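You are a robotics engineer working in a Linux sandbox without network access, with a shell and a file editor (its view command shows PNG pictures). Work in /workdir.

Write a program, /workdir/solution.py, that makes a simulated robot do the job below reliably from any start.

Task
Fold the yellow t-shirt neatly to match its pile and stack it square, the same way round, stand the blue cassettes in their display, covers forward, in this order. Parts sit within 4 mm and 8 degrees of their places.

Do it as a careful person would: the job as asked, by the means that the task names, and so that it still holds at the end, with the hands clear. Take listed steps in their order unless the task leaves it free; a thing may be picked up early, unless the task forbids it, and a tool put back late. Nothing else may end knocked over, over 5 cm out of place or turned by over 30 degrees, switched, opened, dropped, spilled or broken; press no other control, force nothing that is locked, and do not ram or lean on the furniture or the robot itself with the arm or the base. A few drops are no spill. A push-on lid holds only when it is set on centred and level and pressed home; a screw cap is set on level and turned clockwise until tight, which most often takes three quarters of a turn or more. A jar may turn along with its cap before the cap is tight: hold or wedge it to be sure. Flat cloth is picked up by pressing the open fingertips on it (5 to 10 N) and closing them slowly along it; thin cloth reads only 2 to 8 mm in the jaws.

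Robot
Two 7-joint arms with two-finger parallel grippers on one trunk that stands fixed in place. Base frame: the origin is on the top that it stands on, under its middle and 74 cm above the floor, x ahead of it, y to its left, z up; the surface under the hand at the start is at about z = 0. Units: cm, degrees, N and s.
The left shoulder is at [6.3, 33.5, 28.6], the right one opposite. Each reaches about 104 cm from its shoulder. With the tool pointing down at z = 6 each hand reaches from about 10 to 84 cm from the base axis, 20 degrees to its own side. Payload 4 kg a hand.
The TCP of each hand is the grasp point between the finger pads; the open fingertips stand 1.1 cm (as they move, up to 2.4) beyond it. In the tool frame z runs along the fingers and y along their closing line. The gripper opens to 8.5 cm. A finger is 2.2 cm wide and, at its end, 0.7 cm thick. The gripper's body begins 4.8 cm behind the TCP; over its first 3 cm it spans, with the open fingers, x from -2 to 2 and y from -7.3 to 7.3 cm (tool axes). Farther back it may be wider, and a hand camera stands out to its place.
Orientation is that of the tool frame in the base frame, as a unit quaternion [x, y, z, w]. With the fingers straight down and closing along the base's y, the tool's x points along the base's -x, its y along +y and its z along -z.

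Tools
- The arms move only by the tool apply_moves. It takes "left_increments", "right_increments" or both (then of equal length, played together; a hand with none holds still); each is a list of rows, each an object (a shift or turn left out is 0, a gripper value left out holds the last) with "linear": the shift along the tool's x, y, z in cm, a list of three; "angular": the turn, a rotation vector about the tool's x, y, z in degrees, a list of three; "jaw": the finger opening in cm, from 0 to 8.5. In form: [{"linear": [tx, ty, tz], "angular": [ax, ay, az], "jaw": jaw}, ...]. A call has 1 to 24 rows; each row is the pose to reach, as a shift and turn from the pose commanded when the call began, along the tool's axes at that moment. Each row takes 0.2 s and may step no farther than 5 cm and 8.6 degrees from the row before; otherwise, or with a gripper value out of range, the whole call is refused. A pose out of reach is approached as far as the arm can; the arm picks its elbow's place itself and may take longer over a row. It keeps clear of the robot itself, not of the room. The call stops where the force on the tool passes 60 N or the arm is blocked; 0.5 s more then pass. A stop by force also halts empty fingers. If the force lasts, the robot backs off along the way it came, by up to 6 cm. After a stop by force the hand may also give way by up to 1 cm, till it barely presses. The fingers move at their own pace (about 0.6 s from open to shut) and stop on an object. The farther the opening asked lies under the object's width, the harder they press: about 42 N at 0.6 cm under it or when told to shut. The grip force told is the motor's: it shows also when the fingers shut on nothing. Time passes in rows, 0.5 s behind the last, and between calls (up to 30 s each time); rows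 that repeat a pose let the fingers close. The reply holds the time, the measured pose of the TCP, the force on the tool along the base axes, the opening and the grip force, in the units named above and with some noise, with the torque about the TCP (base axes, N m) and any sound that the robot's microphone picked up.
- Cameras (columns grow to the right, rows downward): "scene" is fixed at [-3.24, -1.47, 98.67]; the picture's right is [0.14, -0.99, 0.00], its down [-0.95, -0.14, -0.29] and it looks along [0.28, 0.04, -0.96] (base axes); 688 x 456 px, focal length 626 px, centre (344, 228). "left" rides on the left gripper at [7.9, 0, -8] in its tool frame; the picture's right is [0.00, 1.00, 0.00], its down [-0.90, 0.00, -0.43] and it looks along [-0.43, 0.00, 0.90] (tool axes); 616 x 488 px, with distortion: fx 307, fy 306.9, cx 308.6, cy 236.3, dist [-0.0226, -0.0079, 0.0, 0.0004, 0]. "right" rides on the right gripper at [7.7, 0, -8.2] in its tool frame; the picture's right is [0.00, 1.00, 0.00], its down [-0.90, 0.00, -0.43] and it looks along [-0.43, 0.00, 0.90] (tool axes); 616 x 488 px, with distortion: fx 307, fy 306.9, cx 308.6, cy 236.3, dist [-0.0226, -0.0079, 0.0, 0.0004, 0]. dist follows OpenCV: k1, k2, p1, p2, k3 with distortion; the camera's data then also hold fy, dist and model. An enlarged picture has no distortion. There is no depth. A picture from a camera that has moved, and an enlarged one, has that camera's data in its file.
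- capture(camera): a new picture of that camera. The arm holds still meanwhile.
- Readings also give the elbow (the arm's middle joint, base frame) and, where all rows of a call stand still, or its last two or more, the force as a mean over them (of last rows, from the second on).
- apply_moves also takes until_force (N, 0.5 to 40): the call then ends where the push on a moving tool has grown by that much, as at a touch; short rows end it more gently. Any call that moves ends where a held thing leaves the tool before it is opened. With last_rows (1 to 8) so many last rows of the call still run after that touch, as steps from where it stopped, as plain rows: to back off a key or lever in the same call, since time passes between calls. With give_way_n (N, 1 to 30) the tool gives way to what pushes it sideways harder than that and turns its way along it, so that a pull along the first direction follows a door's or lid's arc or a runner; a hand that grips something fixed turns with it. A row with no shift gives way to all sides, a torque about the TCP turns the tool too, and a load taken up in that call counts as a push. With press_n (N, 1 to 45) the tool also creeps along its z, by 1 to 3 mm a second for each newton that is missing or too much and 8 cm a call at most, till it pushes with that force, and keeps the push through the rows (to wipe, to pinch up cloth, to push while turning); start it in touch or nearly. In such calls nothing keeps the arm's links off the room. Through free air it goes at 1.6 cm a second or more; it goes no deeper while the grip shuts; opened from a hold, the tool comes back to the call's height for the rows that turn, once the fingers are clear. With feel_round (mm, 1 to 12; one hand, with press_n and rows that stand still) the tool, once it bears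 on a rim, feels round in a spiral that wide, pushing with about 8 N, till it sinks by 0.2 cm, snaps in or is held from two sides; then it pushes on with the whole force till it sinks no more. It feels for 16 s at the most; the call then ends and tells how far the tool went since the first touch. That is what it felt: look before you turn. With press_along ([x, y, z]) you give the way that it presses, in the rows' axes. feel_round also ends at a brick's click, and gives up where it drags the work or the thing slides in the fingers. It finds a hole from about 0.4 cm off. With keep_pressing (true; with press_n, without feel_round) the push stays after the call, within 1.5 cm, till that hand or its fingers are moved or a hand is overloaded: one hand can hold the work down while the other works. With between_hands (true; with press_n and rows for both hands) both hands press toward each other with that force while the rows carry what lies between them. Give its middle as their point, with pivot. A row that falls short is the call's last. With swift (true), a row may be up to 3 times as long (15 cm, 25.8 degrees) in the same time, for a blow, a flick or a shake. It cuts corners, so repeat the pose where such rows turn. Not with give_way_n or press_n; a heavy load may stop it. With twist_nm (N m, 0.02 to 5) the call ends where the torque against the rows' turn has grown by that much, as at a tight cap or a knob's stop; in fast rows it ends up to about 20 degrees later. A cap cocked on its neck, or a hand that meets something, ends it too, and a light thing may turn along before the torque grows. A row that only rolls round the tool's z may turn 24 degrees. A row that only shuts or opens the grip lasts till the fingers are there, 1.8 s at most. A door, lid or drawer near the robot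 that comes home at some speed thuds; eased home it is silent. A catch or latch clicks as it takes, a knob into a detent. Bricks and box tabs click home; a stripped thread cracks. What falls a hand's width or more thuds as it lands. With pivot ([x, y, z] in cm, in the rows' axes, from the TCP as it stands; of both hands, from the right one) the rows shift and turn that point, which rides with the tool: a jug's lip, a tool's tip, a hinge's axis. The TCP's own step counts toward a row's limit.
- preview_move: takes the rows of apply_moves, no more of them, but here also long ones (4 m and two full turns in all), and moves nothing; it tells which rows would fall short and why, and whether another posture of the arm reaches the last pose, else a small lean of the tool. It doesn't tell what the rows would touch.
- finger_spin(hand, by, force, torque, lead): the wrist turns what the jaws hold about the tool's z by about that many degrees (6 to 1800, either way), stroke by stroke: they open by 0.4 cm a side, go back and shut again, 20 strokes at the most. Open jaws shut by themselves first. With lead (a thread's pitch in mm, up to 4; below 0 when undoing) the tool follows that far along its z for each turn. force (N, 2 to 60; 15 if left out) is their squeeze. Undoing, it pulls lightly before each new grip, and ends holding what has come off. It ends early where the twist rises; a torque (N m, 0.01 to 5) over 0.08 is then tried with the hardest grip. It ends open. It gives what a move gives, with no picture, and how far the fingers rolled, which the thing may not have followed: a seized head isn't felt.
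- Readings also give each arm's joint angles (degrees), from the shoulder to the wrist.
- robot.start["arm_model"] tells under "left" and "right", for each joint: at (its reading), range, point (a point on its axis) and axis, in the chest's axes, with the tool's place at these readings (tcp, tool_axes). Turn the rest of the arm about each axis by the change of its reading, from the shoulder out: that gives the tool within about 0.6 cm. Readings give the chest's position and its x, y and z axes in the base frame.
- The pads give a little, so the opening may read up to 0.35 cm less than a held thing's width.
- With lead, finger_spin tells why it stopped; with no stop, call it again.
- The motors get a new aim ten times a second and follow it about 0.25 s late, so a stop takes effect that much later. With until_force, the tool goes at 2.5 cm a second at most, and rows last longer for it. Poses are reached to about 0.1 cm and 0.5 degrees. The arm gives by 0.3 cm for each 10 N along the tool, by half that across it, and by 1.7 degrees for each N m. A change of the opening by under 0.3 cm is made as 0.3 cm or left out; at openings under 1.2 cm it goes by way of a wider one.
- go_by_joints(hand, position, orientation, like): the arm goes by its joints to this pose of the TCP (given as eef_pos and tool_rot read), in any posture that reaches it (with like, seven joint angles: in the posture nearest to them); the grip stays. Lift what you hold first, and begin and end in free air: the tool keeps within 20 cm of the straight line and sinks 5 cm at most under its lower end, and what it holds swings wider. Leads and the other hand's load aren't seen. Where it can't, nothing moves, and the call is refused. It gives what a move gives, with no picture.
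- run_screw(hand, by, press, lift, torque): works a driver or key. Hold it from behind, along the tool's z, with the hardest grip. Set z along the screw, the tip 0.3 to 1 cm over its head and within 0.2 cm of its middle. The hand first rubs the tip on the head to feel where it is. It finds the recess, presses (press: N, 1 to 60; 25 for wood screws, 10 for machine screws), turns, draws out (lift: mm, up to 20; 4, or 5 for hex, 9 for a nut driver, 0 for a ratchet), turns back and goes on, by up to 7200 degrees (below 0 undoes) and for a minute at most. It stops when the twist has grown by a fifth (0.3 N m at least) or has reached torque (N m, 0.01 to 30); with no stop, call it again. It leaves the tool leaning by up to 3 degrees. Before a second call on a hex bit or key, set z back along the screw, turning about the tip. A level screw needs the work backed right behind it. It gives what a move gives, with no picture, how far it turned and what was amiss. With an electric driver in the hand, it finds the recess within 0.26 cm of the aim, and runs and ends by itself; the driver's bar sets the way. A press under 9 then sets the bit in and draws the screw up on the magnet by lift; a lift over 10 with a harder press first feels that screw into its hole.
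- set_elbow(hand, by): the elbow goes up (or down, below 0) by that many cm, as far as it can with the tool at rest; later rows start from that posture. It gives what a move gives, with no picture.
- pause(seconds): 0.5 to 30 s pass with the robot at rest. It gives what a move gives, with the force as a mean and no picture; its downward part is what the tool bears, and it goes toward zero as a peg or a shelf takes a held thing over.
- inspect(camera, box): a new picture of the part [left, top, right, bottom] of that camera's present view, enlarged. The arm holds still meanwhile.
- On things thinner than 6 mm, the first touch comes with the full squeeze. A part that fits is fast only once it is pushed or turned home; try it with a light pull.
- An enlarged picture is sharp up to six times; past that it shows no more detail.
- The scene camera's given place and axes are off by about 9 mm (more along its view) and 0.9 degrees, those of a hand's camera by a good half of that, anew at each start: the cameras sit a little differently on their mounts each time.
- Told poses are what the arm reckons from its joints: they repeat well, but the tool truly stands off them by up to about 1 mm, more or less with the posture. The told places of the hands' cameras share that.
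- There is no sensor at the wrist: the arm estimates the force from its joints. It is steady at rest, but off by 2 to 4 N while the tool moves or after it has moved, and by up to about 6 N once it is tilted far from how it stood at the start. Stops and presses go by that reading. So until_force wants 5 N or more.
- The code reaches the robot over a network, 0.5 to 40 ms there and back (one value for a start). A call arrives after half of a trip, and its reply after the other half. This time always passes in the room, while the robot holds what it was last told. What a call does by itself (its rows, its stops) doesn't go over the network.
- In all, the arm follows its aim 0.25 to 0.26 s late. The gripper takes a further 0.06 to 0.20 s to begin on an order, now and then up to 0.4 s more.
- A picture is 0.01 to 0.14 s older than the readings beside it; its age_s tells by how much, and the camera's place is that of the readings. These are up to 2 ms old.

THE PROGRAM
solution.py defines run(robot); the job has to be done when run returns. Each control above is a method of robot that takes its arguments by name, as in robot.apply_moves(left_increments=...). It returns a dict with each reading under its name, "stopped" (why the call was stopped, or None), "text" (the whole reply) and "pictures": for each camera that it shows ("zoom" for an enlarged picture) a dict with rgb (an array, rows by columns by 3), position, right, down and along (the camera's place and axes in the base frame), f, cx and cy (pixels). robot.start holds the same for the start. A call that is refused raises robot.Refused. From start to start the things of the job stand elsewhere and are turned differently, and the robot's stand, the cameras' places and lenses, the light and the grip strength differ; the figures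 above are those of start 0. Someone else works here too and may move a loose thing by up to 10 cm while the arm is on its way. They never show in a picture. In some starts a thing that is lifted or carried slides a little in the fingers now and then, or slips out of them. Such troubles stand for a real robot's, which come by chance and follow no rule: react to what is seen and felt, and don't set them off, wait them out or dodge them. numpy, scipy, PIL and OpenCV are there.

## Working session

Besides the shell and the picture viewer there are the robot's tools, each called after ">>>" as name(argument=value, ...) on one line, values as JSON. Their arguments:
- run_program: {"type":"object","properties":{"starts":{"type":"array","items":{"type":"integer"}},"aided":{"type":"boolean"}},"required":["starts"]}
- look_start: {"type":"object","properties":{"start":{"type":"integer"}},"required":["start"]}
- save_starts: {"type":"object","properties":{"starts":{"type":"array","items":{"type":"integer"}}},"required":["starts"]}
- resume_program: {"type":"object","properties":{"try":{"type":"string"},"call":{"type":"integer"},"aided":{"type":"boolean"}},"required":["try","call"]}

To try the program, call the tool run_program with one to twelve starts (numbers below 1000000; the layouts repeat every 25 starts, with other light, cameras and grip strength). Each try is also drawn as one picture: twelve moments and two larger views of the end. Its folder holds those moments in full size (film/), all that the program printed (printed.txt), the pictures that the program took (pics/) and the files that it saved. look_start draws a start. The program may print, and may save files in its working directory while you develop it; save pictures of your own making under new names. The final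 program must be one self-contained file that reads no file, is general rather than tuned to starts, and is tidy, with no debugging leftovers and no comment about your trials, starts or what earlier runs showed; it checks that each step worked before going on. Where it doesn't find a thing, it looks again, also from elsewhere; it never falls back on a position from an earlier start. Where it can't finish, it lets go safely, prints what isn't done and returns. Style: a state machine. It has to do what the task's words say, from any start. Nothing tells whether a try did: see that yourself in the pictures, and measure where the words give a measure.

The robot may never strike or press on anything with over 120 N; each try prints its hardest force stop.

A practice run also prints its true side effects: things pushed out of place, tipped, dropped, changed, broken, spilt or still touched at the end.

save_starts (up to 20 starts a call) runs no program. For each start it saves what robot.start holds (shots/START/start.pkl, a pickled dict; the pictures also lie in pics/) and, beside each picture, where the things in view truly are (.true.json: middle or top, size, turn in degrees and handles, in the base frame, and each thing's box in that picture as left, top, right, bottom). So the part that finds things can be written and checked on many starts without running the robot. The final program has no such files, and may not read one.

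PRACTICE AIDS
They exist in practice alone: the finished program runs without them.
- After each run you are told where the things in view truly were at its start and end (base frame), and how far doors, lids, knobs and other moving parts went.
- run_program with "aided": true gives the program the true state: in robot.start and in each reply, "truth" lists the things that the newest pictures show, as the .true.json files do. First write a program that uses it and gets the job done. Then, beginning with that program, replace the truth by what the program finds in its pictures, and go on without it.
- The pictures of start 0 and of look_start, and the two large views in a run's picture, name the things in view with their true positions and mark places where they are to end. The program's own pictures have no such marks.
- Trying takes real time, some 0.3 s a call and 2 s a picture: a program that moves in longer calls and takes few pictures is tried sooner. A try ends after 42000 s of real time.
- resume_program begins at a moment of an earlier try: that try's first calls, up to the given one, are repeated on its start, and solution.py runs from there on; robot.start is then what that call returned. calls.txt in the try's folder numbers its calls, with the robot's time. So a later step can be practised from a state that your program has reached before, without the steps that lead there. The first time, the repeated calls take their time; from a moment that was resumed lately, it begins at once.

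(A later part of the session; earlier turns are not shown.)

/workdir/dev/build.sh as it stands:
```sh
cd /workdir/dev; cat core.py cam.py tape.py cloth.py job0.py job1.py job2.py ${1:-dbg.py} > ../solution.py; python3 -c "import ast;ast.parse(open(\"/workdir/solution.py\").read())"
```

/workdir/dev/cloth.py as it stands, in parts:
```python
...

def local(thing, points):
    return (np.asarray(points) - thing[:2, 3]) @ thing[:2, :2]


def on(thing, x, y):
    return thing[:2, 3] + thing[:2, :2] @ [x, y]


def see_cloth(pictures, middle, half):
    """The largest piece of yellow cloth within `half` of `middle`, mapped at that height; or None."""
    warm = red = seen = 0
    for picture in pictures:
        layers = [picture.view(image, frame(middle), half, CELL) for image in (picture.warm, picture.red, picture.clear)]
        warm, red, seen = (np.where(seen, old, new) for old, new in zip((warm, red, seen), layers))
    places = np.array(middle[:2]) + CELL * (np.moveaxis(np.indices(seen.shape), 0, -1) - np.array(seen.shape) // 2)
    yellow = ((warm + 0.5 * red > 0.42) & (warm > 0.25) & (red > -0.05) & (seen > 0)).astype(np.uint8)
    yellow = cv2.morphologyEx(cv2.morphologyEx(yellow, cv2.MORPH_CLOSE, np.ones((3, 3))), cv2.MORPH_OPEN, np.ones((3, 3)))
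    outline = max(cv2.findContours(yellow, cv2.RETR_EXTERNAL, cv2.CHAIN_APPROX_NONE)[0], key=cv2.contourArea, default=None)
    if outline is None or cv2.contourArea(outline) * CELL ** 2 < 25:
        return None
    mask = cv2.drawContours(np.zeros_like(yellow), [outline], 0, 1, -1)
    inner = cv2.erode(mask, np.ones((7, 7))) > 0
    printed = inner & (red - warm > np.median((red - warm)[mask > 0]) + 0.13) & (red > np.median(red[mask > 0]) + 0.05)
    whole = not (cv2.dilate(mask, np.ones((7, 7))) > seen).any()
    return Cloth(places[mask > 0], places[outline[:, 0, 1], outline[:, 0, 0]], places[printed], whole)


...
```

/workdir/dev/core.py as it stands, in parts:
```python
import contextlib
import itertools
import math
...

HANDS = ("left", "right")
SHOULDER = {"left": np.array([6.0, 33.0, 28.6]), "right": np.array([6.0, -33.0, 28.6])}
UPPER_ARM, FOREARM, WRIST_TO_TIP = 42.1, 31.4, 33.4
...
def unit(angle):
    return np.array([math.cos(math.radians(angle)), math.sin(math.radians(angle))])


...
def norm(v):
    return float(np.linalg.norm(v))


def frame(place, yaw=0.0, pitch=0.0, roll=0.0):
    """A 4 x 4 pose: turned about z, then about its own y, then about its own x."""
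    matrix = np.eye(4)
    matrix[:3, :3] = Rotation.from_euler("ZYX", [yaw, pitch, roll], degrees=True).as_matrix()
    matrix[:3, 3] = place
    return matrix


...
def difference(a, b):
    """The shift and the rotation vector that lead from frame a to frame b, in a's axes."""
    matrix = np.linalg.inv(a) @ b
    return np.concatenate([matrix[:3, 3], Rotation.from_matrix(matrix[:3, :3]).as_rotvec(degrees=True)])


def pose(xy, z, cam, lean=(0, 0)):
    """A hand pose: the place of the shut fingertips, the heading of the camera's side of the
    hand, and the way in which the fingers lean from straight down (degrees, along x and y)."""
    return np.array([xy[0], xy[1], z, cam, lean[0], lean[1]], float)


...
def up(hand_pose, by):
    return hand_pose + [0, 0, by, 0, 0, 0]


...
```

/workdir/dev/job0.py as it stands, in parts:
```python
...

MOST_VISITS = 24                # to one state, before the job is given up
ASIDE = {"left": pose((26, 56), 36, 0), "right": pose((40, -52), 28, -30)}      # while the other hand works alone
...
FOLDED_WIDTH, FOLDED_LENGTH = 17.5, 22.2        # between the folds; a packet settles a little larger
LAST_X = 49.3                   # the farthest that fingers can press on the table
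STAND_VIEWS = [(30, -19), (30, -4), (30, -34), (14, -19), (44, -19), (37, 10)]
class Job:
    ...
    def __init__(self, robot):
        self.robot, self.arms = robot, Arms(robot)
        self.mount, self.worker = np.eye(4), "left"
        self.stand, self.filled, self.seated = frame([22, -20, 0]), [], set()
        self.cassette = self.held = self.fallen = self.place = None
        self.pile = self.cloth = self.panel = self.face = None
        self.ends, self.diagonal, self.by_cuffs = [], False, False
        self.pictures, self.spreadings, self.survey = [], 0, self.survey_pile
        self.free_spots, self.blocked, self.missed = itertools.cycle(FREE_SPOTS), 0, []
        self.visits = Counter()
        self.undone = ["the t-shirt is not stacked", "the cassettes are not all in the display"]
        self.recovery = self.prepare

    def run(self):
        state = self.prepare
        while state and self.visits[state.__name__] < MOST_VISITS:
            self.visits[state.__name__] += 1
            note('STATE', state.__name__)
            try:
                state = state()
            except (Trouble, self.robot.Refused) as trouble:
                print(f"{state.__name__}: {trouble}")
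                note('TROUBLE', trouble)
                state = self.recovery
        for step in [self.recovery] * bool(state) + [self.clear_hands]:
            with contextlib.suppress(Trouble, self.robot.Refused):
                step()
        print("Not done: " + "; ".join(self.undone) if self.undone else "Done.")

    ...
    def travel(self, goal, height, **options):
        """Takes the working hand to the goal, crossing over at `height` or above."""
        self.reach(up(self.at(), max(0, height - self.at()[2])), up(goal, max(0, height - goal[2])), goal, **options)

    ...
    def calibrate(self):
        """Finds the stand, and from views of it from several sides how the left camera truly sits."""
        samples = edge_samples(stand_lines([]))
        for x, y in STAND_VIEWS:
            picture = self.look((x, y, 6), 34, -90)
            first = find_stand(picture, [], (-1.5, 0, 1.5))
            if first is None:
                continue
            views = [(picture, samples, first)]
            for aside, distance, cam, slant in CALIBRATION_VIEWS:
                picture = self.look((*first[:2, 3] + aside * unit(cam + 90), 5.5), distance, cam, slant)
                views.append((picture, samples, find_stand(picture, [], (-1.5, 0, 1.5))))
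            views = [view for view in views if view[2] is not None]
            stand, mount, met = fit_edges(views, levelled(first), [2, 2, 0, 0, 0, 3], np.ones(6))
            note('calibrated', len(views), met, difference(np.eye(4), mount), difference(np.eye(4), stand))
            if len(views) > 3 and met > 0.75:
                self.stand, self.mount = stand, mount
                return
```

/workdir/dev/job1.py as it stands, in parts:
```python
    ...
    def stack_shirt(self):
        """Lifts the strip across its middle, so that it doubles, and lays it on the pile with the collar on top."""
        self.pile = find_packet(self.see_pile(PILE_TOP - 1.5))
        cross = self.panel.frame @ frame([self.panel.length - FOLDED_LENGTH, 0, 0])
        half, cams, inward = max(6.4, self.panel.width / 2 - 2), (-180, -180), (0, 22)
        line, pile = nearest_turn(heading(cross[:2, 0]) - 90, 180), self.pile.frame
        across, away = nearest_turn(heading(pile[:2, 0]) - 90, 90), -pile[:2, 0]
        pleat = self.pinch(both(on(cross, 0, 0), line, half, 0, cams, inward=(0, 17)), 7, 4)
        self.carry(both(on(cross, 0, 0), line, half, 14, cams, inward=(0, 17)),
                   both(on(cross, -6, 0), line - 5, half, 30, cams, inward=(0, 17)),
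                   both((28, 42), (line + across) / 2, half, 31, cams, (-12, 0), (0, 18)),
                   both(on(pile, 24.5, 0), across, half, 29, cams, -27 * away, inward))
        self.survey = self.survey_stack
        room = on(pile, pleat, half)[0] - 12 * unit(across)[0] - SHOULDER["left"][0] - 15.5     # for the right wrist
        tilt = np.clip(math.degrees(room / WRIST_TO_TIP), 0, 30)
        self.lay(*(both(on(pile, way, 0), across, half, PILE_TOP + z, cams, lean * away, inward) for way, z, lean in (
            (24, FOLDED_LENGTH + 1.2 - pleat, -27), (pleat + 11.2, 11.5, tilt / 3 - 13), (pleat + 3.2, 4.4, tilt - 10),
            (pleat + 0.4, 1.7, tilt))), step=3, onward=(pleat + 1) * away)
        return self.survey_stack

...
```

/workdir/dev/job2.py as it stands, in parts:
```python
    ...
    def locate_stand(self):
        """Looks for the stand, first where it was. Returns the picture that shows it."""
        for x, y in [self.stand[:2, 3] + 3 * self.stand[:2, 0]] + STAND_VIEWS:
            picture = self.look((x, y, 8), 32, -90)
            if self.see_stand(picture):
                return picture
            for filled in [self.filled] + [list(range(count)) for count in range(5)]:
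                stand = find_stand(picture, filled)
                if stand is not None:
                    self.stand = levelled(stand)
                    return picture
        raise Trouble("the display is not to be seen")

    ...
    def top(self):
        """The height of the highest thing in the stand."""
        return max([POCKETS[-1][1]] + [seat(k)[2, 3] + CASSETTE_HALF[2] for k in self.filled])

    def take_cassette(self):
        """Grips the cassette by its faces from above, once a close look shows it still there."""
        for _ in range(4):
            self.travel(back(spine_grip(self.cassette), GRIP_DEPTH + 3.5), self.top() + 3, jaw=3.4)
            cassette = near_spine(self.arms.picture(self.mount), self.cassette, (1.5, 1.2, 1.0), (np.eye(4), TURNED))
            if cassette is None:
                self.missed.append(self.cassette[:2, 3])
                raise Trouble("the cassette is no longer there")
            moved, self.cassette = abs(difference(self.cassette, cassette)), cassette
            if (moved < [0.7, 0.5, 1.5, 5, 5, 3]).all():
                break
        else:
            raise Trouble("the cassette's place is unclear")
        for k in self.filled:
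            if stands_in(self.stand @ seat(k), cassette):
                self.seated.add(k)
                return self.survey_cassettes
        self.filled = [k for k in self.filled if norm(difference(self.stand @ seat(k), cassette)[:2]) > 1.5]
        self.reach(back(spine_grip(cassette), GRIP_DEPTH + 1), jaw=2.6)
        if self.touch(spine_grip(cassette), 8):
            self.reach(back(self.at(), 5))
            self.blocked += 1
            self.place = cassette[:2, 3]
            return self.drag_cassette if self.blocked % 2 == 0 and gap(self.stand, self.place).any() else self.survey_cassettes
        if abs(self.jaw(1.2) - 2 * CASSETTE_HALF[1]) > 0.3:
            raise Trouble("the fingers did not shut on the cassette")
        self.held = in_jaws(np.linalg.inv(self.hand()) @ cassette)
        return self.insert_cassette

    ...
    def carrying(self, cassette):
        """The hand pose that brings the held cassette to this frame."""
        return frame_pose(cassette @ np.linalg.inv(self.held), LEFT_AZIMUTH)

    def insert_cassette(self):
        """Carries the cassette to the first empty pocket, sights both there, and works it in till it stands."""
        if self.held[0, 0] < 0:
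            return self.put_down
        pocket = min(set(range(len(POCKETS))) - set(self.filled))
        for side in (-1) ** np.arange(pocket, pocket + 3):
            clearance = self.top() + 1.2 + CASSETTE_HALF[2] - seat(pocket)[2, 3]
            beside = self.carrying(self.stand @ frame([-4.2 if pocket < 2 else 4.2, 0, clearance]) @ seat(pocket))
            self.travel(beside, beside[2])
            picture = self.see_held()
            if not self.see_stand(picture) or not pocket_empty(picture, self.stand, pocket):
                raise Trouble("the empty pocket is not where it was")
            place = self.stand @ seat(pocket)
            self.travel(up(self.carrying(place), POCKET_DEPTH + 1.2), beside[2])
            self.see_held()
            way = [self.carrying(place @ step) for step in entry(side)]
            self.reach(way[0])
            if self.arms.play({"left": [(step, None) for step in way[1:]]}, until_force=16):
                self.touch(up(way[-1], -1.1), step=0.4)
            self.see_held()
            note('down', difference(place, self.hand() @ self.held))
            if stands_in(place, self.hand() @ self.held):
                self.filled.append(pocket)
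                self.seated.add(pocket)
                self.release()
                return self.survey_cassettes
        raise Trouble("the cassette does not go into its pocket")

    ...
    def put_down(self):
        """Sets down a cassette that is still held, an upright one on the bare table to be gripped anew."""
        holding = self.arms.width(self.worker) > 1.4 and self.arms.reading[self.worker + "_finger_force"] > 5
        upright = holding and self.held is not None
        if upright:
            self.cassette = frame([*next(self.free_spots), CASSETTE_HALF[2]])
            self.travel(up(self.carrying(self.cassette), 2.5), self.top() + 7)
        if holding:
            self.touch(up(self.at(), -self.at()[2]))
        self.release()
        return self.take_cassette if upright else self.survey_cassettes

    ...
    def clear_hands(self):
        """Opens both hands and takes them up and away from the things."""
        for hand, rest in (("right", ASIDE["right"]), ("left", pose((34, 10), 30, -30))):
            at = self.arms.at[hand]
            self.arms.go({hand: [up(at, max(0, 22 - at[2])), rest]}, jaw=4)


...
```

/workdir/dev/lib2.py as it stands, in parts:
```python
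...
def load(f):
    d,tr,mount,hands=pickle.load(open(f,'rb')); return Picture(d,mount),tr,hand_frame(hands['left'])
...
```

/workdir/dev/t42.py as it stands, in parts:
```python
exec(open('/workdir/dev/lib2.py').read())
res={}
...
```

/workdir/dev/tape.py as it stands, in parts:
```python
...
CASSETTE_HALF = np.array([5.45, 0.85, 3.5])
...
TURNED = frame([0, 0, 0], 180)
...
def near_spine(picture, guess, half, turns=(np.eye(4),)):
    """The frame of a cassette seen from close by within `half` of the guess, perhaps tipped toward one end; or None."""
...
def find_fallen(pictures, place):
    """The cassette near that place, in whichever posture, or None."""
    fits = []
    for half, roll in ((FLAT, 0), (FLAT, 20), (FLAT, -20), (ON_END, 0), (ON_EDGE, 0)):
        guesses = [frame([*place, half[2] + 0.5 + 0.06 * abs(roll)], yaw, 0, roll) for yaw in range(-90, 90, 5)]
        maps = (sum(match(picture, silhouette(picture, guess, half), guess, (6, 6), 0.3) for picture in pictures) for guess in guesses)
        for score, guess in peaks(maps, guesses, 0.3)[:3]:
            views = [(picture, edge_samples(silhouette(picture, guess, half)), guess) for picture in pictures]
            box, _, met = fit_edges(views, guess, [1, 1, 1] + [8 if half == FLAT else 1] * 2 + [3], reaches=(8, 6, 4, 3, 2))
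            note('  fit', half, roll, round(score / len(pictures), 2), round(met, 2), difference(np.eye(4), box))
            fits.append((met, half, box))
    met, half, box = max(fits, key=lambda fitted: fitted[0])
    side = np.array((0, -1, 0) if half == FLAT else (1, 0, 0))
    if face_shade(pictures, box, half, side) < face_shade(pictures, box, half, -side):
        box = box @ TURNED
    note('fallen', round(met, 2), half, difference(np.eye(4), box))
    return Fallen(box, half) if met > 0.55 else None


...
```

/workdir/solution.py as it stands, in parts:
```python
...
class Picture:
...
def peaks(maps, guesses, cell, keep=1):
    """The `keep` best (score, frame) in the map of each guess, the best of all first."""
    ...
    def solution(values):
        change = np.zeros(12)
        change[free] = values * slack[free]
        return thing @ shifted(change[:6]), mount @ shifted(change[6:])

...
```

View /workdir/dev/v.png

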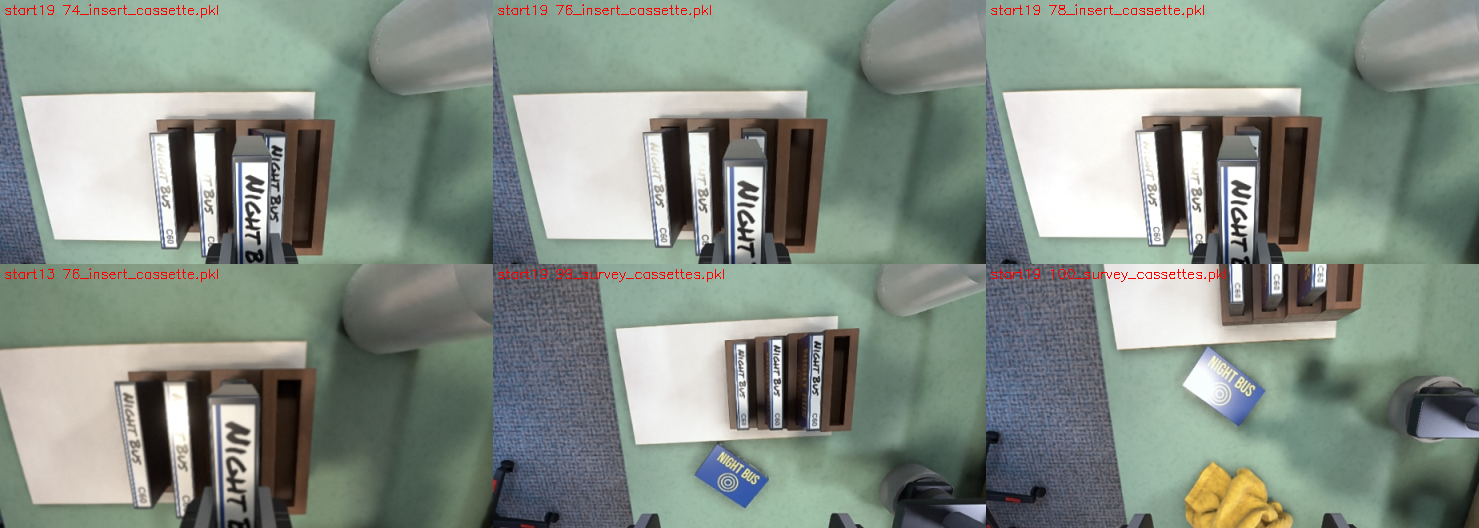

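```bash
cd /workdir/dev; python3 - <<'E'
def sub(f,a,b):
    s=open(f).read(); assert s.count(a)==1,(f,a,s.count(a)); open(f,'w').write(s.replace(a,b))
sub('job2.py','self.top() + 1.2 + CASSETTE_HALF[2]','self.top() + 2.2 + CASSETTE_HALF[2]')
sub('job2.py','''        upright = holding and self.held is not None
        if upright:
            self.cassette = frame([*next(self.free_spots), CASSETTE_HALF[2]])
            self.travel(up(self.carrying(self.cassette), 2.5), self.top() + 7)
''','''        if holding and self.held is not None:
            self.travel(self.carrying(frame([*next(self.free_spots), CASSETTE_HALF[2] + 2.5])), self.top() + 7)
''')
sub('job2.py','return self.take_cassette if upright else self.survey_cassettes','return self.survey_cassettes')
E
grep -h "^held" ../runs/02[123]_start*/log.txt | python3 -c "
import sys,numpy as np
a=np.array([[float(x) for x in l[l.index('[')+1:l.index(']')].split()] for l in sys.stdin]); print(len(a)); print(np.percentile(a,[0,1,5,50,95,99,100],axis=0).round(2))"
python3 - <<'E'
import pickle,glob,numpy as np
for d in sorted(glob.glob('/workdir/runs/0[12]*_start*')):
    fs=sorted([f for f in glob.glob(d+'/*.pkl') if f.split('/')[-1][0].isdigit()],key=lambda f:int(f.split('/')[-1].split('_')[0]))
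    first={}; out=[]
    for f in fs:
        try: tr=pickle.load(open(f,'rb'))[1] or []
        except Exception: break
        st=f.split('/')[-1]
        for t in tr:
            n=t['name']
            if 'album' in n or 'kids' in n: continue
            c=np.array(t['centre'][:2]); first.setdefault(n,c)
            if np.linalg.norm(c-first[n])>2.5 and sum(u['name']==n for u in tr)==1: out.append((st,n,(c-first[n]).round(1).tolist())); first[n]=c
    if out: print(d.split('/')[-1],out[:3])
E
```

```text
359
[[-3.700e-01 -1.200e-01 -1.790e+00 -4.000e-02  3.670e+00 -5.700e-01]
 [-3.200e-01 -1.000e-01 -1.550e+00 -2.000e-02  4.110e+00 -2.900e-01]
 [-2.500e-01 -8.000e-02 -1.200e+00 -1.000e-02  4.790e+00 -2.200e-01]
 [-6.000e-02  1.000e-02 -6.700e-01  0.000e+00  7.550e+00 -1.000e-02]
 [ 6.000e-02  9.000e-02 -4.900e-01  1.000e-02  8.840e+00  2.000e-01]
 [ 1.200e-01  1.300e-01 -3.800e-01  2.000e-02  9.520e+00  3.000e-01]
 [ 1.900e-01  1.400e-01 -3.300e-01  3.000e-02  1.032e+01  5.100e-01]]
012_start19 [('69_insert_cassette.pkl', 'stepped cassette stand', [-3.5, 0.3]), ('143_insert_cassette.pkl', 'stepped cassette stand', [-3.6, 1.1])]
012_start22 [('34_insert_cassette.pkl', 'stepped cassette stand', [-8.9, 3.9])]
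022_start9 [('29_insert_cassette.pkl', 'stepped cassette stand', [-6.4, 1.0]), ('52_insert_cassette.pkl', 'stepped cassette stand', [-6.8, -1.4]), ('83_take_cassette.pkl', 'stepped cassette stand', [-3.7, -1.0])]
```

```bash
cd /workdir; python3 - <<'E'
import pickle,glob,numpy as np
for d in sorted(glob.glob('/workdir/runs/0[12]*_start*')):
    fs=sorted([f for f in glob.glob(d+'/*.pkl') if f.split('/')[-1][0].isdigit()],key=lambda f:int(f.split('/')[-1].split('_')[0]))
    first=None
    for f in fs:
        try: tr=pickle.load(open(f,'rb'))[1] or []
        except Exception: break
        st=f.split('/')[-1]; cs=np.array([t['centre'] for t in tr if 'album' in t['name']])
        if first is None and len(cs)==4: first=cs
        if 'take' in st and first is not None and len(cs):
            far=[c.tolist() for c in cs if np.linalg.norm(first-c,axis=1).min()>0.8]
            if far: print(d.split('/')[-1],st,far)
            break
E
grep -l "no longer there" runs/01[2-6]*/log.txt runs/021*/log.txt; grep -c "does not hold" runs/02[01]*/log.txt | grep -v ":0"
```

```text
runs/012_start13/log.txt
runs/012_start17/log.txt
runs/012_start19/log.txt
runs/012_start22/log.txt
runs/012_start23/log.txt
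runs/015_start31/log.txt
runs/020_start21/log.txt:2
runs/020_start23/log.txt:1
runs/021_start23/log.txt:1
```

```bash
cd /workdir; grep -v "^far" runs/015_start31/log.txt | grep -B8 -A12 "no longer there" | cut -c1-200; python3 - <<'E'
import pickle,glob,numpy as np
for f in sorted(glob.glob('/workdir/runs/015_start31/*.pkl'))[5:22]:
    tr=pickle.load(open(f,'rb'))[1] or []
    print(f.split('/')[-1],[(t['centre'],t['tilt']) for t in tr if 'album' in t['name']])
E
```

```text
  . t 36.6 real 133 l [26.9, -12.7, 28.6, -90.0, -0.0, -8.1] w8.52  
  pic 08_survey_cassettes
stand 0.98 [ 0.02  0.05 -0.04  0.    0.   -0.  ]
survey [] [array([ 40.49, -16.61,   4.93,   1.15]), array([ 40.97, -20.96,   4.25,   2.15]), array([ 40.4 , -12.29,   4.97,   0.61]), array([ 41.05, -25.36,   4.22,  -0.13])]
STATE take_cassette
  . t 40.1 real 148 l [39.5, -12.3, 12.0, 0.7, 8.0, -0.1] w3.45  
  pic 09_take_cassette
spine 0.77 [ 0.74  0.08  0.24  0.01 11.95  0.13]
TROUBLE the cassette is no longer there
STATE put_down
  . t 41.6 real 157 l [39.5, -12.3, 12.0, 0.6, 8.0, -0.1] w4.52  
  . t 42.5 real 161 l [38.8, -12.3, 16.9, 0.6, 8.0, -0.2] w4.52  
STATE survey_cassettes
  . t 45.4 real 172 l [26.9, -12.6, 28.7, -90.2, -0.3, -8.2] w8.52  
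  pic 10_survey_cassettes
stand 0.99 [-0.03 -0.03 -0.01  0.    0.    0.01]
survey [] [array([ 41.01, -25.39,   4.28,   0.13]), array([ 40.93, -20.98,   4.32,   2.1 ]), array([ 40.37, -12.31,   5.02,   0.66]), array([ 40.47, -16.63,   4.96,   1.33])]
STATE take_cassette
  . t 49.0 real 188 l [39.4, -12.3, 12.0, 0.8, 7.7, -0.2] w3.41  
  pic 11_take_cassette
spine 0.94 [ 0.43  0.18 -0.56 -0.04  3.48 -0.53]
06_prepare.pkl [([40.9, -25.4, 4.4], 0), ([40.8, -21.0, 4.4], 0), ([40.7, -16.6, 4.4], 0), ([40.6, -12.2, 4.4], 0)]
07_prepare.pkl [([40.9, -25.4, 4.4], 0), ([40.8, -21.0, 4.4], 0), ([40.7, -16.6, 4.4], 0), ([40.6, -12.2, 4.4], 0)]
08_survey_cassettes.pkl [([40.9, -25.4, 4.4], 0), ([40.8, -21.0, 4.4], 0), ([40.7, -16.6, 4.4], 0), ([40.6, -12.2, 4.4], 0)]
09_take_cassette.pkl [([40.9, -25.4, 4.4], 0), ([40.8, -21.0, 4.4], 0), ([40.7, -16.6, 4.4], 0), ([40.6, -12.2, 4.4], 0)]
10_survey_cassettes.pkl [([40.9, -25.4, 4.4], 0), ([40.8, -21.0, 4.4], 0), ([40.7, -16.6, 4.4], 0), ([40.6, -12.2, 4.4], 0)]
11_take_cassette.pkl [([40.9, -25.4, 4.4], 0), ([40.8, -21.0, 4.4], 0), ([40.7, -16.6, 4.4], 0), ([40.6, -12.2, 4.4], 0)]
12_survey_cassettes.pkl [([40.9, -25.4, 4.4], 0), ([40.8, -21.0, 4.4], 0), ([40.7, -16.6, 4.4], 0), ([40.9, -12.5, 4.4], 0)]
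13_take_cassette.pkl [([40.9, -25.4, 4.4], 0), ([40.8, -21.0, 4.4], 0), ([40.7, -16.6, 4.4], 0), ([40.9, -12.5, 4.4], 0)]
14_insert_cassette.pkl [([40.9, -25.4, 4.4], 0), ([40.8, -21.0, 4.4], 0), ([40.7, -16.6, 4.4], 0), ([25.9, -19.0, 12.6], 4)]
15_insert_cassette.pkl [([40.9, -25.4, 4.4], 0), ([40.8, -21.0, 4.4], 0), ([40.7, -16.6, 4.4], 0), ([30.1, -19.0, 7.8], 0)]
16_insert_cassette.pkl [([40.9, -25.4, 4.4], 0), ([40.8, -21.0, 4.4], 0), ([40.7, -16.6, 4.4], 0), ([30.1, -18.9, 5.0], 0)]
17_survey_cassettes.pkl [([40.9, -25.4, 4.4], 0), ([40.8, -21.0, 4.4], 0), ([40.7, -16.6, 4.4], 0), ([30.1, -18.9, 5.0], 0)]
18_take_cassette.pkl [([40.9, -25.4, 4.4], 0), ([40.8, -21.0, 4.4], 0), ([40.7, -16.6, 4.4], 0), ([30.1, -18.9, 5.0], 0)]
19_insert_cassette.pkl [([40.9, -25.4, 4.4], 0), ([40.8, -21.0, 4.4], 0), ([21.6, -19.1, 12.6], 3), ([30.1, -18.9, 5.0], 0)]
20_insert_cassette.pkl [([40.9, -25.4, 4.4], 0), ([40.8, -21.0, 4.4], 0), ([25.8, -19.0, 9.4], 0), ([30.1, -18.9, 5.0], 0)]
21_insert_cassette.pkl [([40.9, -25.4, 4.4], 0), ([40.8, -21.0, 4.4], 0), ([25.9, -19.0, 6.6], 0), ([30.0, -18.9, 5.0], 0)]
22_survey_cassettes.pkl [([40.9, -25.4, 4.4], 0), ([40.8, -21.0, 4.4], 0), ([25.9, -19.0, 6.6], 0), ([30.0, -18.9, 5.0], 0)]
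```

```bash
cd /workdir/dev; cat > t43.py <<'E'
exec(open('/workdir/dev/lib2.py').read())
last=[]
def note(*a):
    if a[0]=='spine': last.append(a[1])
rng=np.random.default_rng(0); out=[]
for f in sorted(glob.glob('../runs/015_start*/*take*.pkl')+glob.glob('../runs/021_start*/*take*.pkl')+glob.glob('../runs/023_start*/09_take*.pkl')):
    p,tr,h=load(f); cs=[t for t in tr if 'album' in t['name']]
    t=min(cs,key=lambda t:norm(np.subtract(t['centre'][:2],h[:2,3])))
    T=frame(t['centre'],t['yaw']+180); g=T@frame([*rng.normal(0,.25,2),rng.normal(0,.3)],rng.normal(0,.8))
    c=near_spine(p,g,(1.5,1.2,1.0),(np.eye(4),TURNED)); e=difference(T,c) if c is not None else None
    out.append(last[-1])
    if c is None or last[-1]<.93 or abs(e[:3]).max()>.4 or abs(e[4])>3: print(f,round(last[-1],2),e)
print(len(out),np.percentile(out,[0,5,25,50]))
E
time python3 t43.py; grep -h "^spine" ../runs/02[123]*/log.txt | awk '{print $2}' | sort -n | uniq -c | tr '\n' ';'
```

```text
../runs/015_start16/09_take_cassette.pkl 1.0 [ 0.04  0.05  0.12 -0.01  3.05 -0.24]
../runs/015_start21/09_take_cassette.pkl 1.0 [ 0.04  0.07  0.09 -0.04  3.69 -0.23]
../runs/015_start21/14_take_cassette.pkl 1.0 [-0.01  0.03  0.13 -0.04  3.27 -0.3 ]
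../runs/015_start22/19_take_cassette.pkl 0.96 [-0.59 -0.09  0.44 -0.05  7.77  0.52]
../runs/015_start31/09_take_cassette.pkl 0.98 [ 0.21  0.05  0.09 -0.06  3.06  0.1 ]
../runs/015_start31/11_take_cassette.pkl 0.94 [ 0.22  0.08  0.09 -0.    3.03  0.1 ]
../runs/015_start31/13_take_cassette.pkl 0.96 [ 0.16  0.08  0.08 -0.04  3.24 -0.07]
../runs/015_start31/18_take_cassette.pkl 1.0 [ 0.18  0.04  0.07 -0.08  3.14  0.06]
../runs/015_start48/19_take_cassette.pkl 0.88 [-0.57 -0.01  0.53 -0.13 10.81  0.6 ]
../runs/021_start25/35_take_cassette.pkl 1.0 [ 0.06  0.05  0.08 -0.07  3.45  0.43]
../runs/021_start27/35_take_cassette.pkl 1.0 [ 0.08 -0.08  0.06 -0.03  3.48  0.03]
../runs/021_start27/40_take_cassette.pkl 1.0 [ 0.13  0.01  0.04 -0.03  3.51  0.11]
../runs/021_start28/35_take_cassette.pkl 1.0 [ 0.05  0.02  0.07 -0.04  3.34 -0.5 ]
../runs/021_start7/25_take_cassette.pkl 1.0 [-0.01 -0.03  0.12 -0.09  3.72  0.06]
../runs/023_start20/09_take_cassette.pkl 1.0 [ 0.03  0.02 -0.01 -0.04  3.68  0.52]
../runs/023_start21/09_take_cassette.pkl 1.0 [ 0.03  0.07  0.11  0.    3.42 -0.39]
../runs/023_start22/09_take_cassette.pkl 1.0 [ 0.08  0.02  0.08 -0.01  3.54  0.39]
74 [0.88 0.97 1.   1.  ]
      1 0.34;     11 0.35;      2 0.36;      7 0.37;      1 0.38;      1 0.5;      1 0.54;      8 0.92;      4 0.94;      7 0.96;      6 0.98;    518 1.0;      3 1.02;      1 1.05;
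real	0m19.296s
user	0m19.306s
sys	0m0.320s
```

```bash
cd /workdir; ls runs/022_start9/film | head -20; python3 -c "
import cv2
im=cv2.imread('runs/022_start9/film.png'); print(im.shape); h=im.shape[0]; cv2.imwrite('dev/v.png',im[int(h*0.55):])"
```

```text
00_0s.png
01_26s.png
02_52s.png
03_84s.png
04_114s.png
05_145s.png
06_177s.png
07_223s.png
08_277s.png
09_368s.png
10_458s.png
11_549s.png
(1000, 1280, 3)
```

View /workdir/dev/v.png

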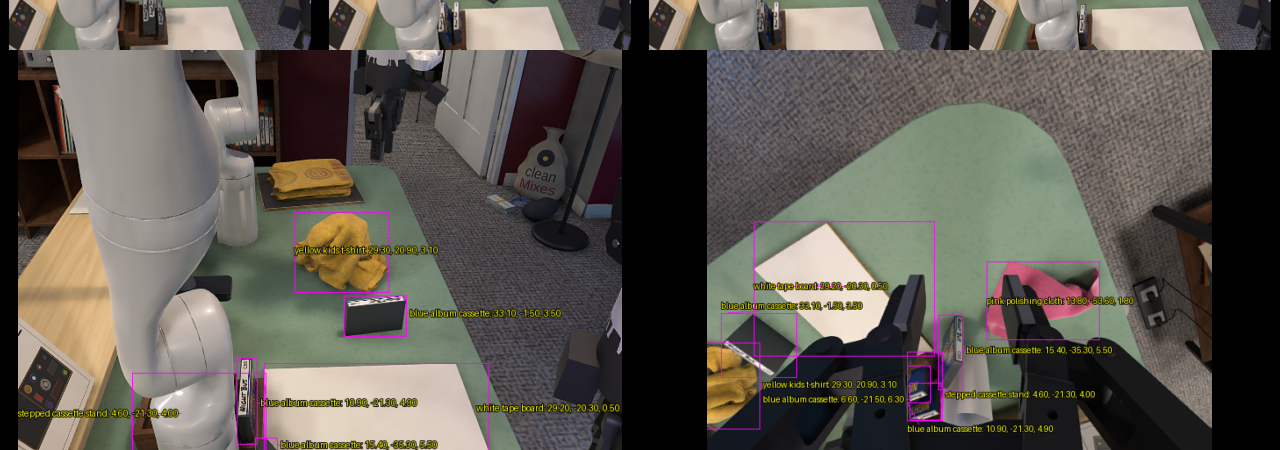

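```bash
cd /workdir; grep -h "^calibrated" runs/0{15,16,17,20,21,22,23}_start*/log.txt | awk '{printf "%s %.2f\n",$2,$3}' | sort | uniq -c | tr '\n' ';'; echo; for d in runs/02[0-3]_start*; do echo -n "$(grep -c '^calibrated' $d/log.txt)"; done; echo; grep -h -c "STATE prepare" runs/02[0-3]_start*/log.txt | tr -d '\n'
```

```text
      1 7 0.72;      1 7 0.79;      1 7 0.81;      2 7 0.82;      2 7 0.84;      1 7 0.85;      2 7 0.87;      2 7 0.88;      3 7 0.89;      2 7 0.90;      1 7 0.91;      6 7 0.92;      6 7 0.93;      2 7 0.94;     10 7 0.95;      9 7 0.96;     15 7 0.97;      8 7 0.98;      7 7 0.99;
111111111111111111111111111111111111111111111111
111111111111111111111111111111111111111111111111
```

```bash
cd /workdir; grep "^calibrated" runs/0{15,16,17,20,21,22,23}_start*/log.txt | awk '$3<0.86' | cut -c1-200; for f in $(grep -l "^calibrated 7 0.72" runs/*/log.txt); do grep -E "^(calibrated|stand|empty|TROUBLE)" $f | head -20; done
```

```text
runs/015_start22/log.txt:calibrated 7 0.8213953488372093 [ 0.34  0.01 -0.01  0.42  0.09 -0.21] [ 22.78 -19.59   0.     0.     0.    -1.68]
runs/015_start24/log.txt:calibrated 7 0.724976613657624 [ 0.08 -0.51  0.01 -0.65  0.37  0.28] [ 20.04 -20.25   0.     0.     0.    -0.22]
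runs/015_start24/log.txt:calibrated 7 0.80927291886196 [ 0.34 -0.08  0.07  0.37 -0.08  0.71] [ 19.93 -20.26   0.     0.     0.    -0.84]
runs/016_start19/log.txt:calibrated 7 0.8379120879120879 [-0.16 -0.73 -0.8   0.04 -0.21  0.14] [ 24.62 -18.9    0.     0.     0.     2.32]
runs/017_start3/log.txt:calibrated 7 0.8230980751604033 [ 0.56 -0.21 -0.56  0.2   0.14  0.02] [ 22.1  -21.45   0.     0.     0.     5.02]
runs/017_start4/log.txt:calibrated 7 0.8401826484018264 [-0.23  0.06 -0.84 -0.33 -0.22  0.01] [ 23.91 -21.1    0.     0.     0.     3.63]
runs/020_start22/log.txt:calibrated 7 0.7932647333956969 [-0.04 -0.48 -0.14 -0.66  0.64  0.71] [ 22.73 -19.53   0.     0.     0.    -2.38]
runs/021_start27/log.txt:calibrated 7 0.8514285714285714 [-0.11  0.77  1.42  0.19 -0.22  0.58] [ 22.07 -19.04   0.     0.     0.    -1.67]
calibrated 7 0.724976613657624 [ 0.08 -0.51  0.01 -0.65  0.37  0.28] [ 20.04 -20.25   0.     0.     0.    -0.22]
calibrated 7 0.80927291886196 [ 0.34 -0.08  0.07  0.37 -0.08  0.71] [ 19.93 -20.26   0.     0.     0.    -0.84]
stand 1.0 [ 0.12 -0.03 -0.07  0.    0.    0.09]
stand 0.96 [-0.13  0.05  0.02  0.    0.   -0.37]
empty 0.9473684210526315
stand 0.99 [ 0.06 -0.12 -0.02  0.    0.   -0.19]
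stand 0.98 [-0.03  0.09 -0.02  0.    0.   -0.08]
empty 0.9523809523809523
stand 1.0 [ 0.08  0.04 -0.01  0.    0.    0.39]
stand 1.0 [-0.07  0.04  0.01  0.    0.   -0.04]
empty 1.0
stand 1.0 [-0.14 -0.09  0.    0.    0.   -0.15]
stand 1.0 [ 0.11  0.08 -0.01  0.    0.    0.29]
empty 1.0
stand 0.92 [-0.2   0.04 -0.12  0.    0.   -0.05]
```

```bash
cd /workdir/dev; for f in core cam tape cloth job0 job1 job2; do cp $f.py ${f}_023.py; done; python3 - <<'E'
def sub(f,a,b):
    s=open(f).read(); assert s.count(a)==1,(f,a,s.count(a)); open(f,'w').write(s.replace(a,b))
sub('core.py','import contextlib\n','''"""Folds the yellow t-shirt onto its pile, then stands the blue cassettes in their display.

The job is a state machine. Every step ends in a survey with the left hand's camera, and the survey picks the next step:

    t-shirt     open -> stretch -> (turn) -> spread -> fold first side -> fold second side -> stack
    cassettes   take -> insert, one by one; a fallen one is dragged free, fetched and tipped upright first

A step that goes wrong raises Trouble; the hands then set down what they hold, and the survey begins anew.
Lengths are in cm and angles in degrees, in the base frame.
"""
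import contextlib
''')
sub('core.py','''HANDS = ("left", "right")
SHOULDER''','''
# ---------------------------------------------------------------- poses and arms

HANDS = ("left", "right")
SHOULDER''')
sub('job0.py','''        state = self.prepare
        while state and self.visits[state.__name__] < MOST_VISITS:
            self.visits[state.__name__] += 1
            note('STATE', state.__name__)
            try:
                state = state()
            except (Trouble, self.robot.Refused) as trouble:
                print(f"{state.__name__}: {trouble}")
                note('TROUBLE', trouble)
                state = self.recovery
        for step in [self.recovery] * bool(state) + [self.clear_hands]:
            with contextlib.suppress(Trouble, self.robot.Refused):
                step()
''','''        troubles = (Trouble, self.robot.Refused) + NOTHING_TO_MEASURE
        state = self.prepare
        while state and self.visits[state.__name__] < MOST_VISITS:
            self.visits[state.__name__] += 1
            note('STATE', state.__name__)
            try:
                state = state()
            except troubles as trouble:
                print(f"{state.__name__}: {trouble}")
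                note('TROUBLE', trouble, '' if isinstance(trouble, Trouble) else __import__('traceback').format_exc())
                state = self.recovery
        if state:
            with contextlib.suppress(*troubles):
                self.recovery()
        with contextlib.suppress(*troubles):
            self.clear_hands()
''')
sub('job0.py','''MOST_VISITS = 24 ''','''NOTHING_TO_MEASURE = (ValueError, IndexError, cv2.error)        # raised by a fit that has no points
MOST_VISITS = 24 ''')
sub('job0.py','frame([22, -20, 0]), [], set()','frame([*STAND_VIEWS[0], 0]), [], set()')
sub('job0.py','''                self.stand, self.mount = stand, mount
                return
''','''                self.stand, self.mount = stand, mount
                return
        print("The camera could not be calibrated; its told place is used.")
''')
sub('job0.py','''LAST_X = 49.3 ''','''ARM_ROOM = 15.5                 # kept between the right wrist and the left shoulder
LAST_X = 49.3 ''')
sub('job1.py','''        room = on(pile, pleat, half)[0] - 12 * unit(across)[0] - SHOULDER["left"][0] - 15.5     # for the right wrist
        tilt = np.clip(math.degrees(room / WRIST_TO_TIP), 0, 30)
''','''        right_wrist = on(pile, pleat, half + WRIST_TO_TIP * math.sin(math.radians(inward[1])))
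        tilt = np.clip(math.degrees((right_wrist[0] - SHOULDER["left"][0] - ARM_ROOM) / WRIST_TO_TIP), 0, 30)
''')
sub('job2.py','''[self.stand[:2, 3] + 3 * self.stand[:2, 0]] + STAND_VIEWS''','''[on(self.stand, 3, 0)] + STAND_VIEWS''')
sub('tape.py','''        for score, guess in peaks(maps, guesses, 0.3)[:3]:''','''        for _, guess in peaks(maps, guesses, 0.3)[:3]:''')
sub('tape.py','''half, roll, round(score / len(pictures), 2), round''','''half, roll, round''')
# plane helpers belong with the poses
s=open('cloth.py').read(); a=s.index('def local('); b=s.index('def see_cloth'); blk=s[a:b]; open('cloth.py','w').write(s[:a]+s[b:])
blk=blk.replace('def local(thing, points):\n','def local(thing, points):\n    """Places on the table, in the x and y of a frame."""\n').replace('def on(thing, x, y):\n','def on(thing, x, y):\n    """The place on the table that has this x and y in a frame."""\n')
sub('core.py','def pose(xy',blk+'def pose(xy')
E
cat > strip.py <<'E'
# strip.py: the final solution.py, without the note(...) calls
import ast
src=''.join(open('/workdir/dev/'+f+'.py').read() for f in 'core cam tape cloth job0 job1 job2'.split())
drop=set()
for n in ast.walk(ast.parse(src)):
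    if isinstance(n,ast.Expr) and isinstance(n.value,ast.Call) and getattr(n.value.func,'id','')=='note': drop|=set(range(n.lineno,n.end_lineno+1))
out=''.join(l for k,l in enumerate(src.splitlines(True),1) if k not in drop); ast.parse(out); assert 'note(' not in out
open('/workdir/dev/final.py','w').write(out)
print(len(out.splitlines()),'lines; long:',[k for k,l in enumerate(out.splitlines(),1) if len(l)>130])
# unused and undefined names
t=ast.parse(out); import builtins,re
names=[n.id for n in ast.walk(t) if isinstance(n,ast.Name) and isinstance(n.ctx,ast.Load)]; attrs=[n.attr for n in ast.walk(t) if isinstance(n,ast.Attribute) and isinstance(n.ctx,ast.Load)]
stored={n.id for n in ast.walk(t) if isinstance(n,ast.Name) and isinstance(n.ctx,ast.Store)}|{n.arg for n in ast.walk(t) if isinstance(n,ast.arg)}|{n.name for n in ast.walk(t) if isinstance(n,(ast.FunctionDef,ast.ClassDef,ast.ExceptHandler))}|{(a.asname or a.name) for n in ast.walk(t) if isinstance(n,(ast.Import,ast.ImportFrom)) for a in n.names}
print('undefined',set(names)-stored-set(dir(builtins)),'unused',stored-set(names)-set(attrs)-{None,'_','run','__init__'})
print('attrs never read',{n.attr for n in ast.walk(t) if isinstance(n,ast.Attribute) and isinstance(n.ctx,ast.Store)}-set(attrs))
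for f in ast.walk(t):
    if isinstance(f,ast.FunctionDef):
        st={n.id for n in ast.walk(f) if isinstance(n,ast.Name) and isinstance(n.ctx,ast.Store)}-{n.id for n in ast.walk(f) if isinstance(n,ast.Name) and isinstance(n.ctx,ast.Load)}-{'_'}
        if st: print('unused local',f.name,st)
E
python3 strip.py; python3 t22.py 2>&1 | tail -30 | cut -c1-200
```

```text
1462 lines; long: [597, 704, 934, 1095, 1276]
undefined set() unused set()
attrs never read set()
(30.5, 10, 10.6, 10, False) turn_shirt t21 [(1, '1.5', 'L.vision-R.cam', '0.0'), (2, '1.5', 'L.vision-R.cam', '0.0')]
(30.5, 11, 12, 8, False) turn_shirt t22 [(1, '0.9', 'L.vision-R.cam', '0.0'), (2, '0.9', 'L.vision-R.cam', '0.0'), (3, '1.5', 'L.vision-R.cam', '0.0')]
(27, 10, 10.6, 10, False) turn_shirt t23 [(1, '-0.2', 'L.vision-R.cam', '0.0'), (2, '-0.2', 'L.vision-R.cam', '0.0'), (3, '0.7', 'L.vision-R.cam', '0.0')]
(27, 11, 12, 8, False) turn_shirt t23 [(1, '-0.3', 'L.vision-R.cam', '0.0'), (2, '-0.3', 'L.vision-R.cam', '0.0'), (3, '0.4', 'L.vision-R.cam', '0.0')]
stack (33, 57, 83, 10) t19 [(5, '1.2', 'L.cam-R.wrist', '0.0')]
stack (29, 55, 83, 0) t19 [(5, '-0.2', 'L.upper-R.vision', '0.0'), (6, '0.6', 'L.upper-R.vision', '0.0')]
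stack (32, 56, 78, 7) t19 [(5, '0.5', 'L.upper-R.vision', '0.0'), (6, '1.4', 'L.upper-R.vision', '0.0')]
stack (24, 58, 99, 9) t19 [(5, '1.4', 'L.cam-R.wrist', '0.0')]
  unstack (24, 58, 99, 9) t37 [(6, '-6.4', 'L.upper-pole', '0.0'), (7, '-3.0', 'L.fore-pole', '0.0'), (8, '0.8', 'L.upper-pole', '0.0')]
stack (26, 56, 95, 4) t19 [(5, '1.2', 'L.upper-R.vision', '0.0')]
stack (28, 56, 88, 2) t19 [(5, '0.4', 'L.upper-R.vision', '0.0'), (6, '1.3', 'L.upper-R.vision', '0.0')]
stack (21, 58, 93, 11) t19 [(5, '-0.3', 'L.upper-R.cam', '0.0'), (6, '-0.1', 'L.base-R.cam', '0.0')]
  unstack (21, 58, 93, 11) t38 [(6, '-6.4', 'L.upper-pole', '0.0'), (7, '-3.0', 'L.fore-pole', '0.0'), (8, '0.8', 'L.upper-pole', '0.0')]
stack (27, 55, 103, 6) t19 [(5, '1.5', 'L.cam-R.wrist', '0.0')]
stack (32, 56, 77, 1) t19 [(5, '0.3', 'L.upper-R.vision', '0.0'), (6, '1.2', 'L.upper-R.vision', '0.0')]
stack (31, 58, 88, 8) t19 [(5, '1.3', 'L.cam-R.wrist', '0.0')]
stack (31, 53, 98, 3) t18 [(5, '1.4', 'L.cam-R.wrist', '0.0')]
stack (33, 54, 83, 23) t19 [(5, '1.2', 'L.cam-R.wrist', '0.0')]
stack (34, 57, 93, 15) t19 [(5, '1.4', 'L.cam-R.wrist', '0.0')]
stack (28, 53, 94, 17) t18 [(5, '1.4', 'L.cam-R.wrist', '0.0')]
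stack (33, 51, 81, 20) t19 [(5, '1.2', 'L.cam-R.wrist', '0.0')]
stack (33, 53, 73, 21) t19 [(5, '0.4', 'L.upper-R.vision', '0.0'), (6, '1.1', 'L.upper-R.vision', '0.0')]
stack (23, 58, 101, 19) t19 [(5, '1.5', 'L.cam-R.wrist', '0.0')]
stack (23, 55, 95, 22) t19 [(5, '1.4', 'L.cam-R.wrist', '0.0')]
stack (33, 56, 82, 16) t19 [(5, '1.2', 'L.cam-R.wrist', '0.0')]
stack (29, 59, 88, 13) t19 [(5, '0.7', 'L.upper-R.vision', '0.0')]
stack (33, 58, 88, 14) t19 [(5, '1.3', 'L.cam-R.wrist', '0.0')]
let_go -10 left t20 [(4, '-0.6', 'L.cam-R.cam', '0.0')]
```

```bash
cd /workdir/dev; echo "TMAX, REAL = 900, 10000" > var0.py; sh build.sh "dbg.py var0.py"
```

```text
(no output)
```

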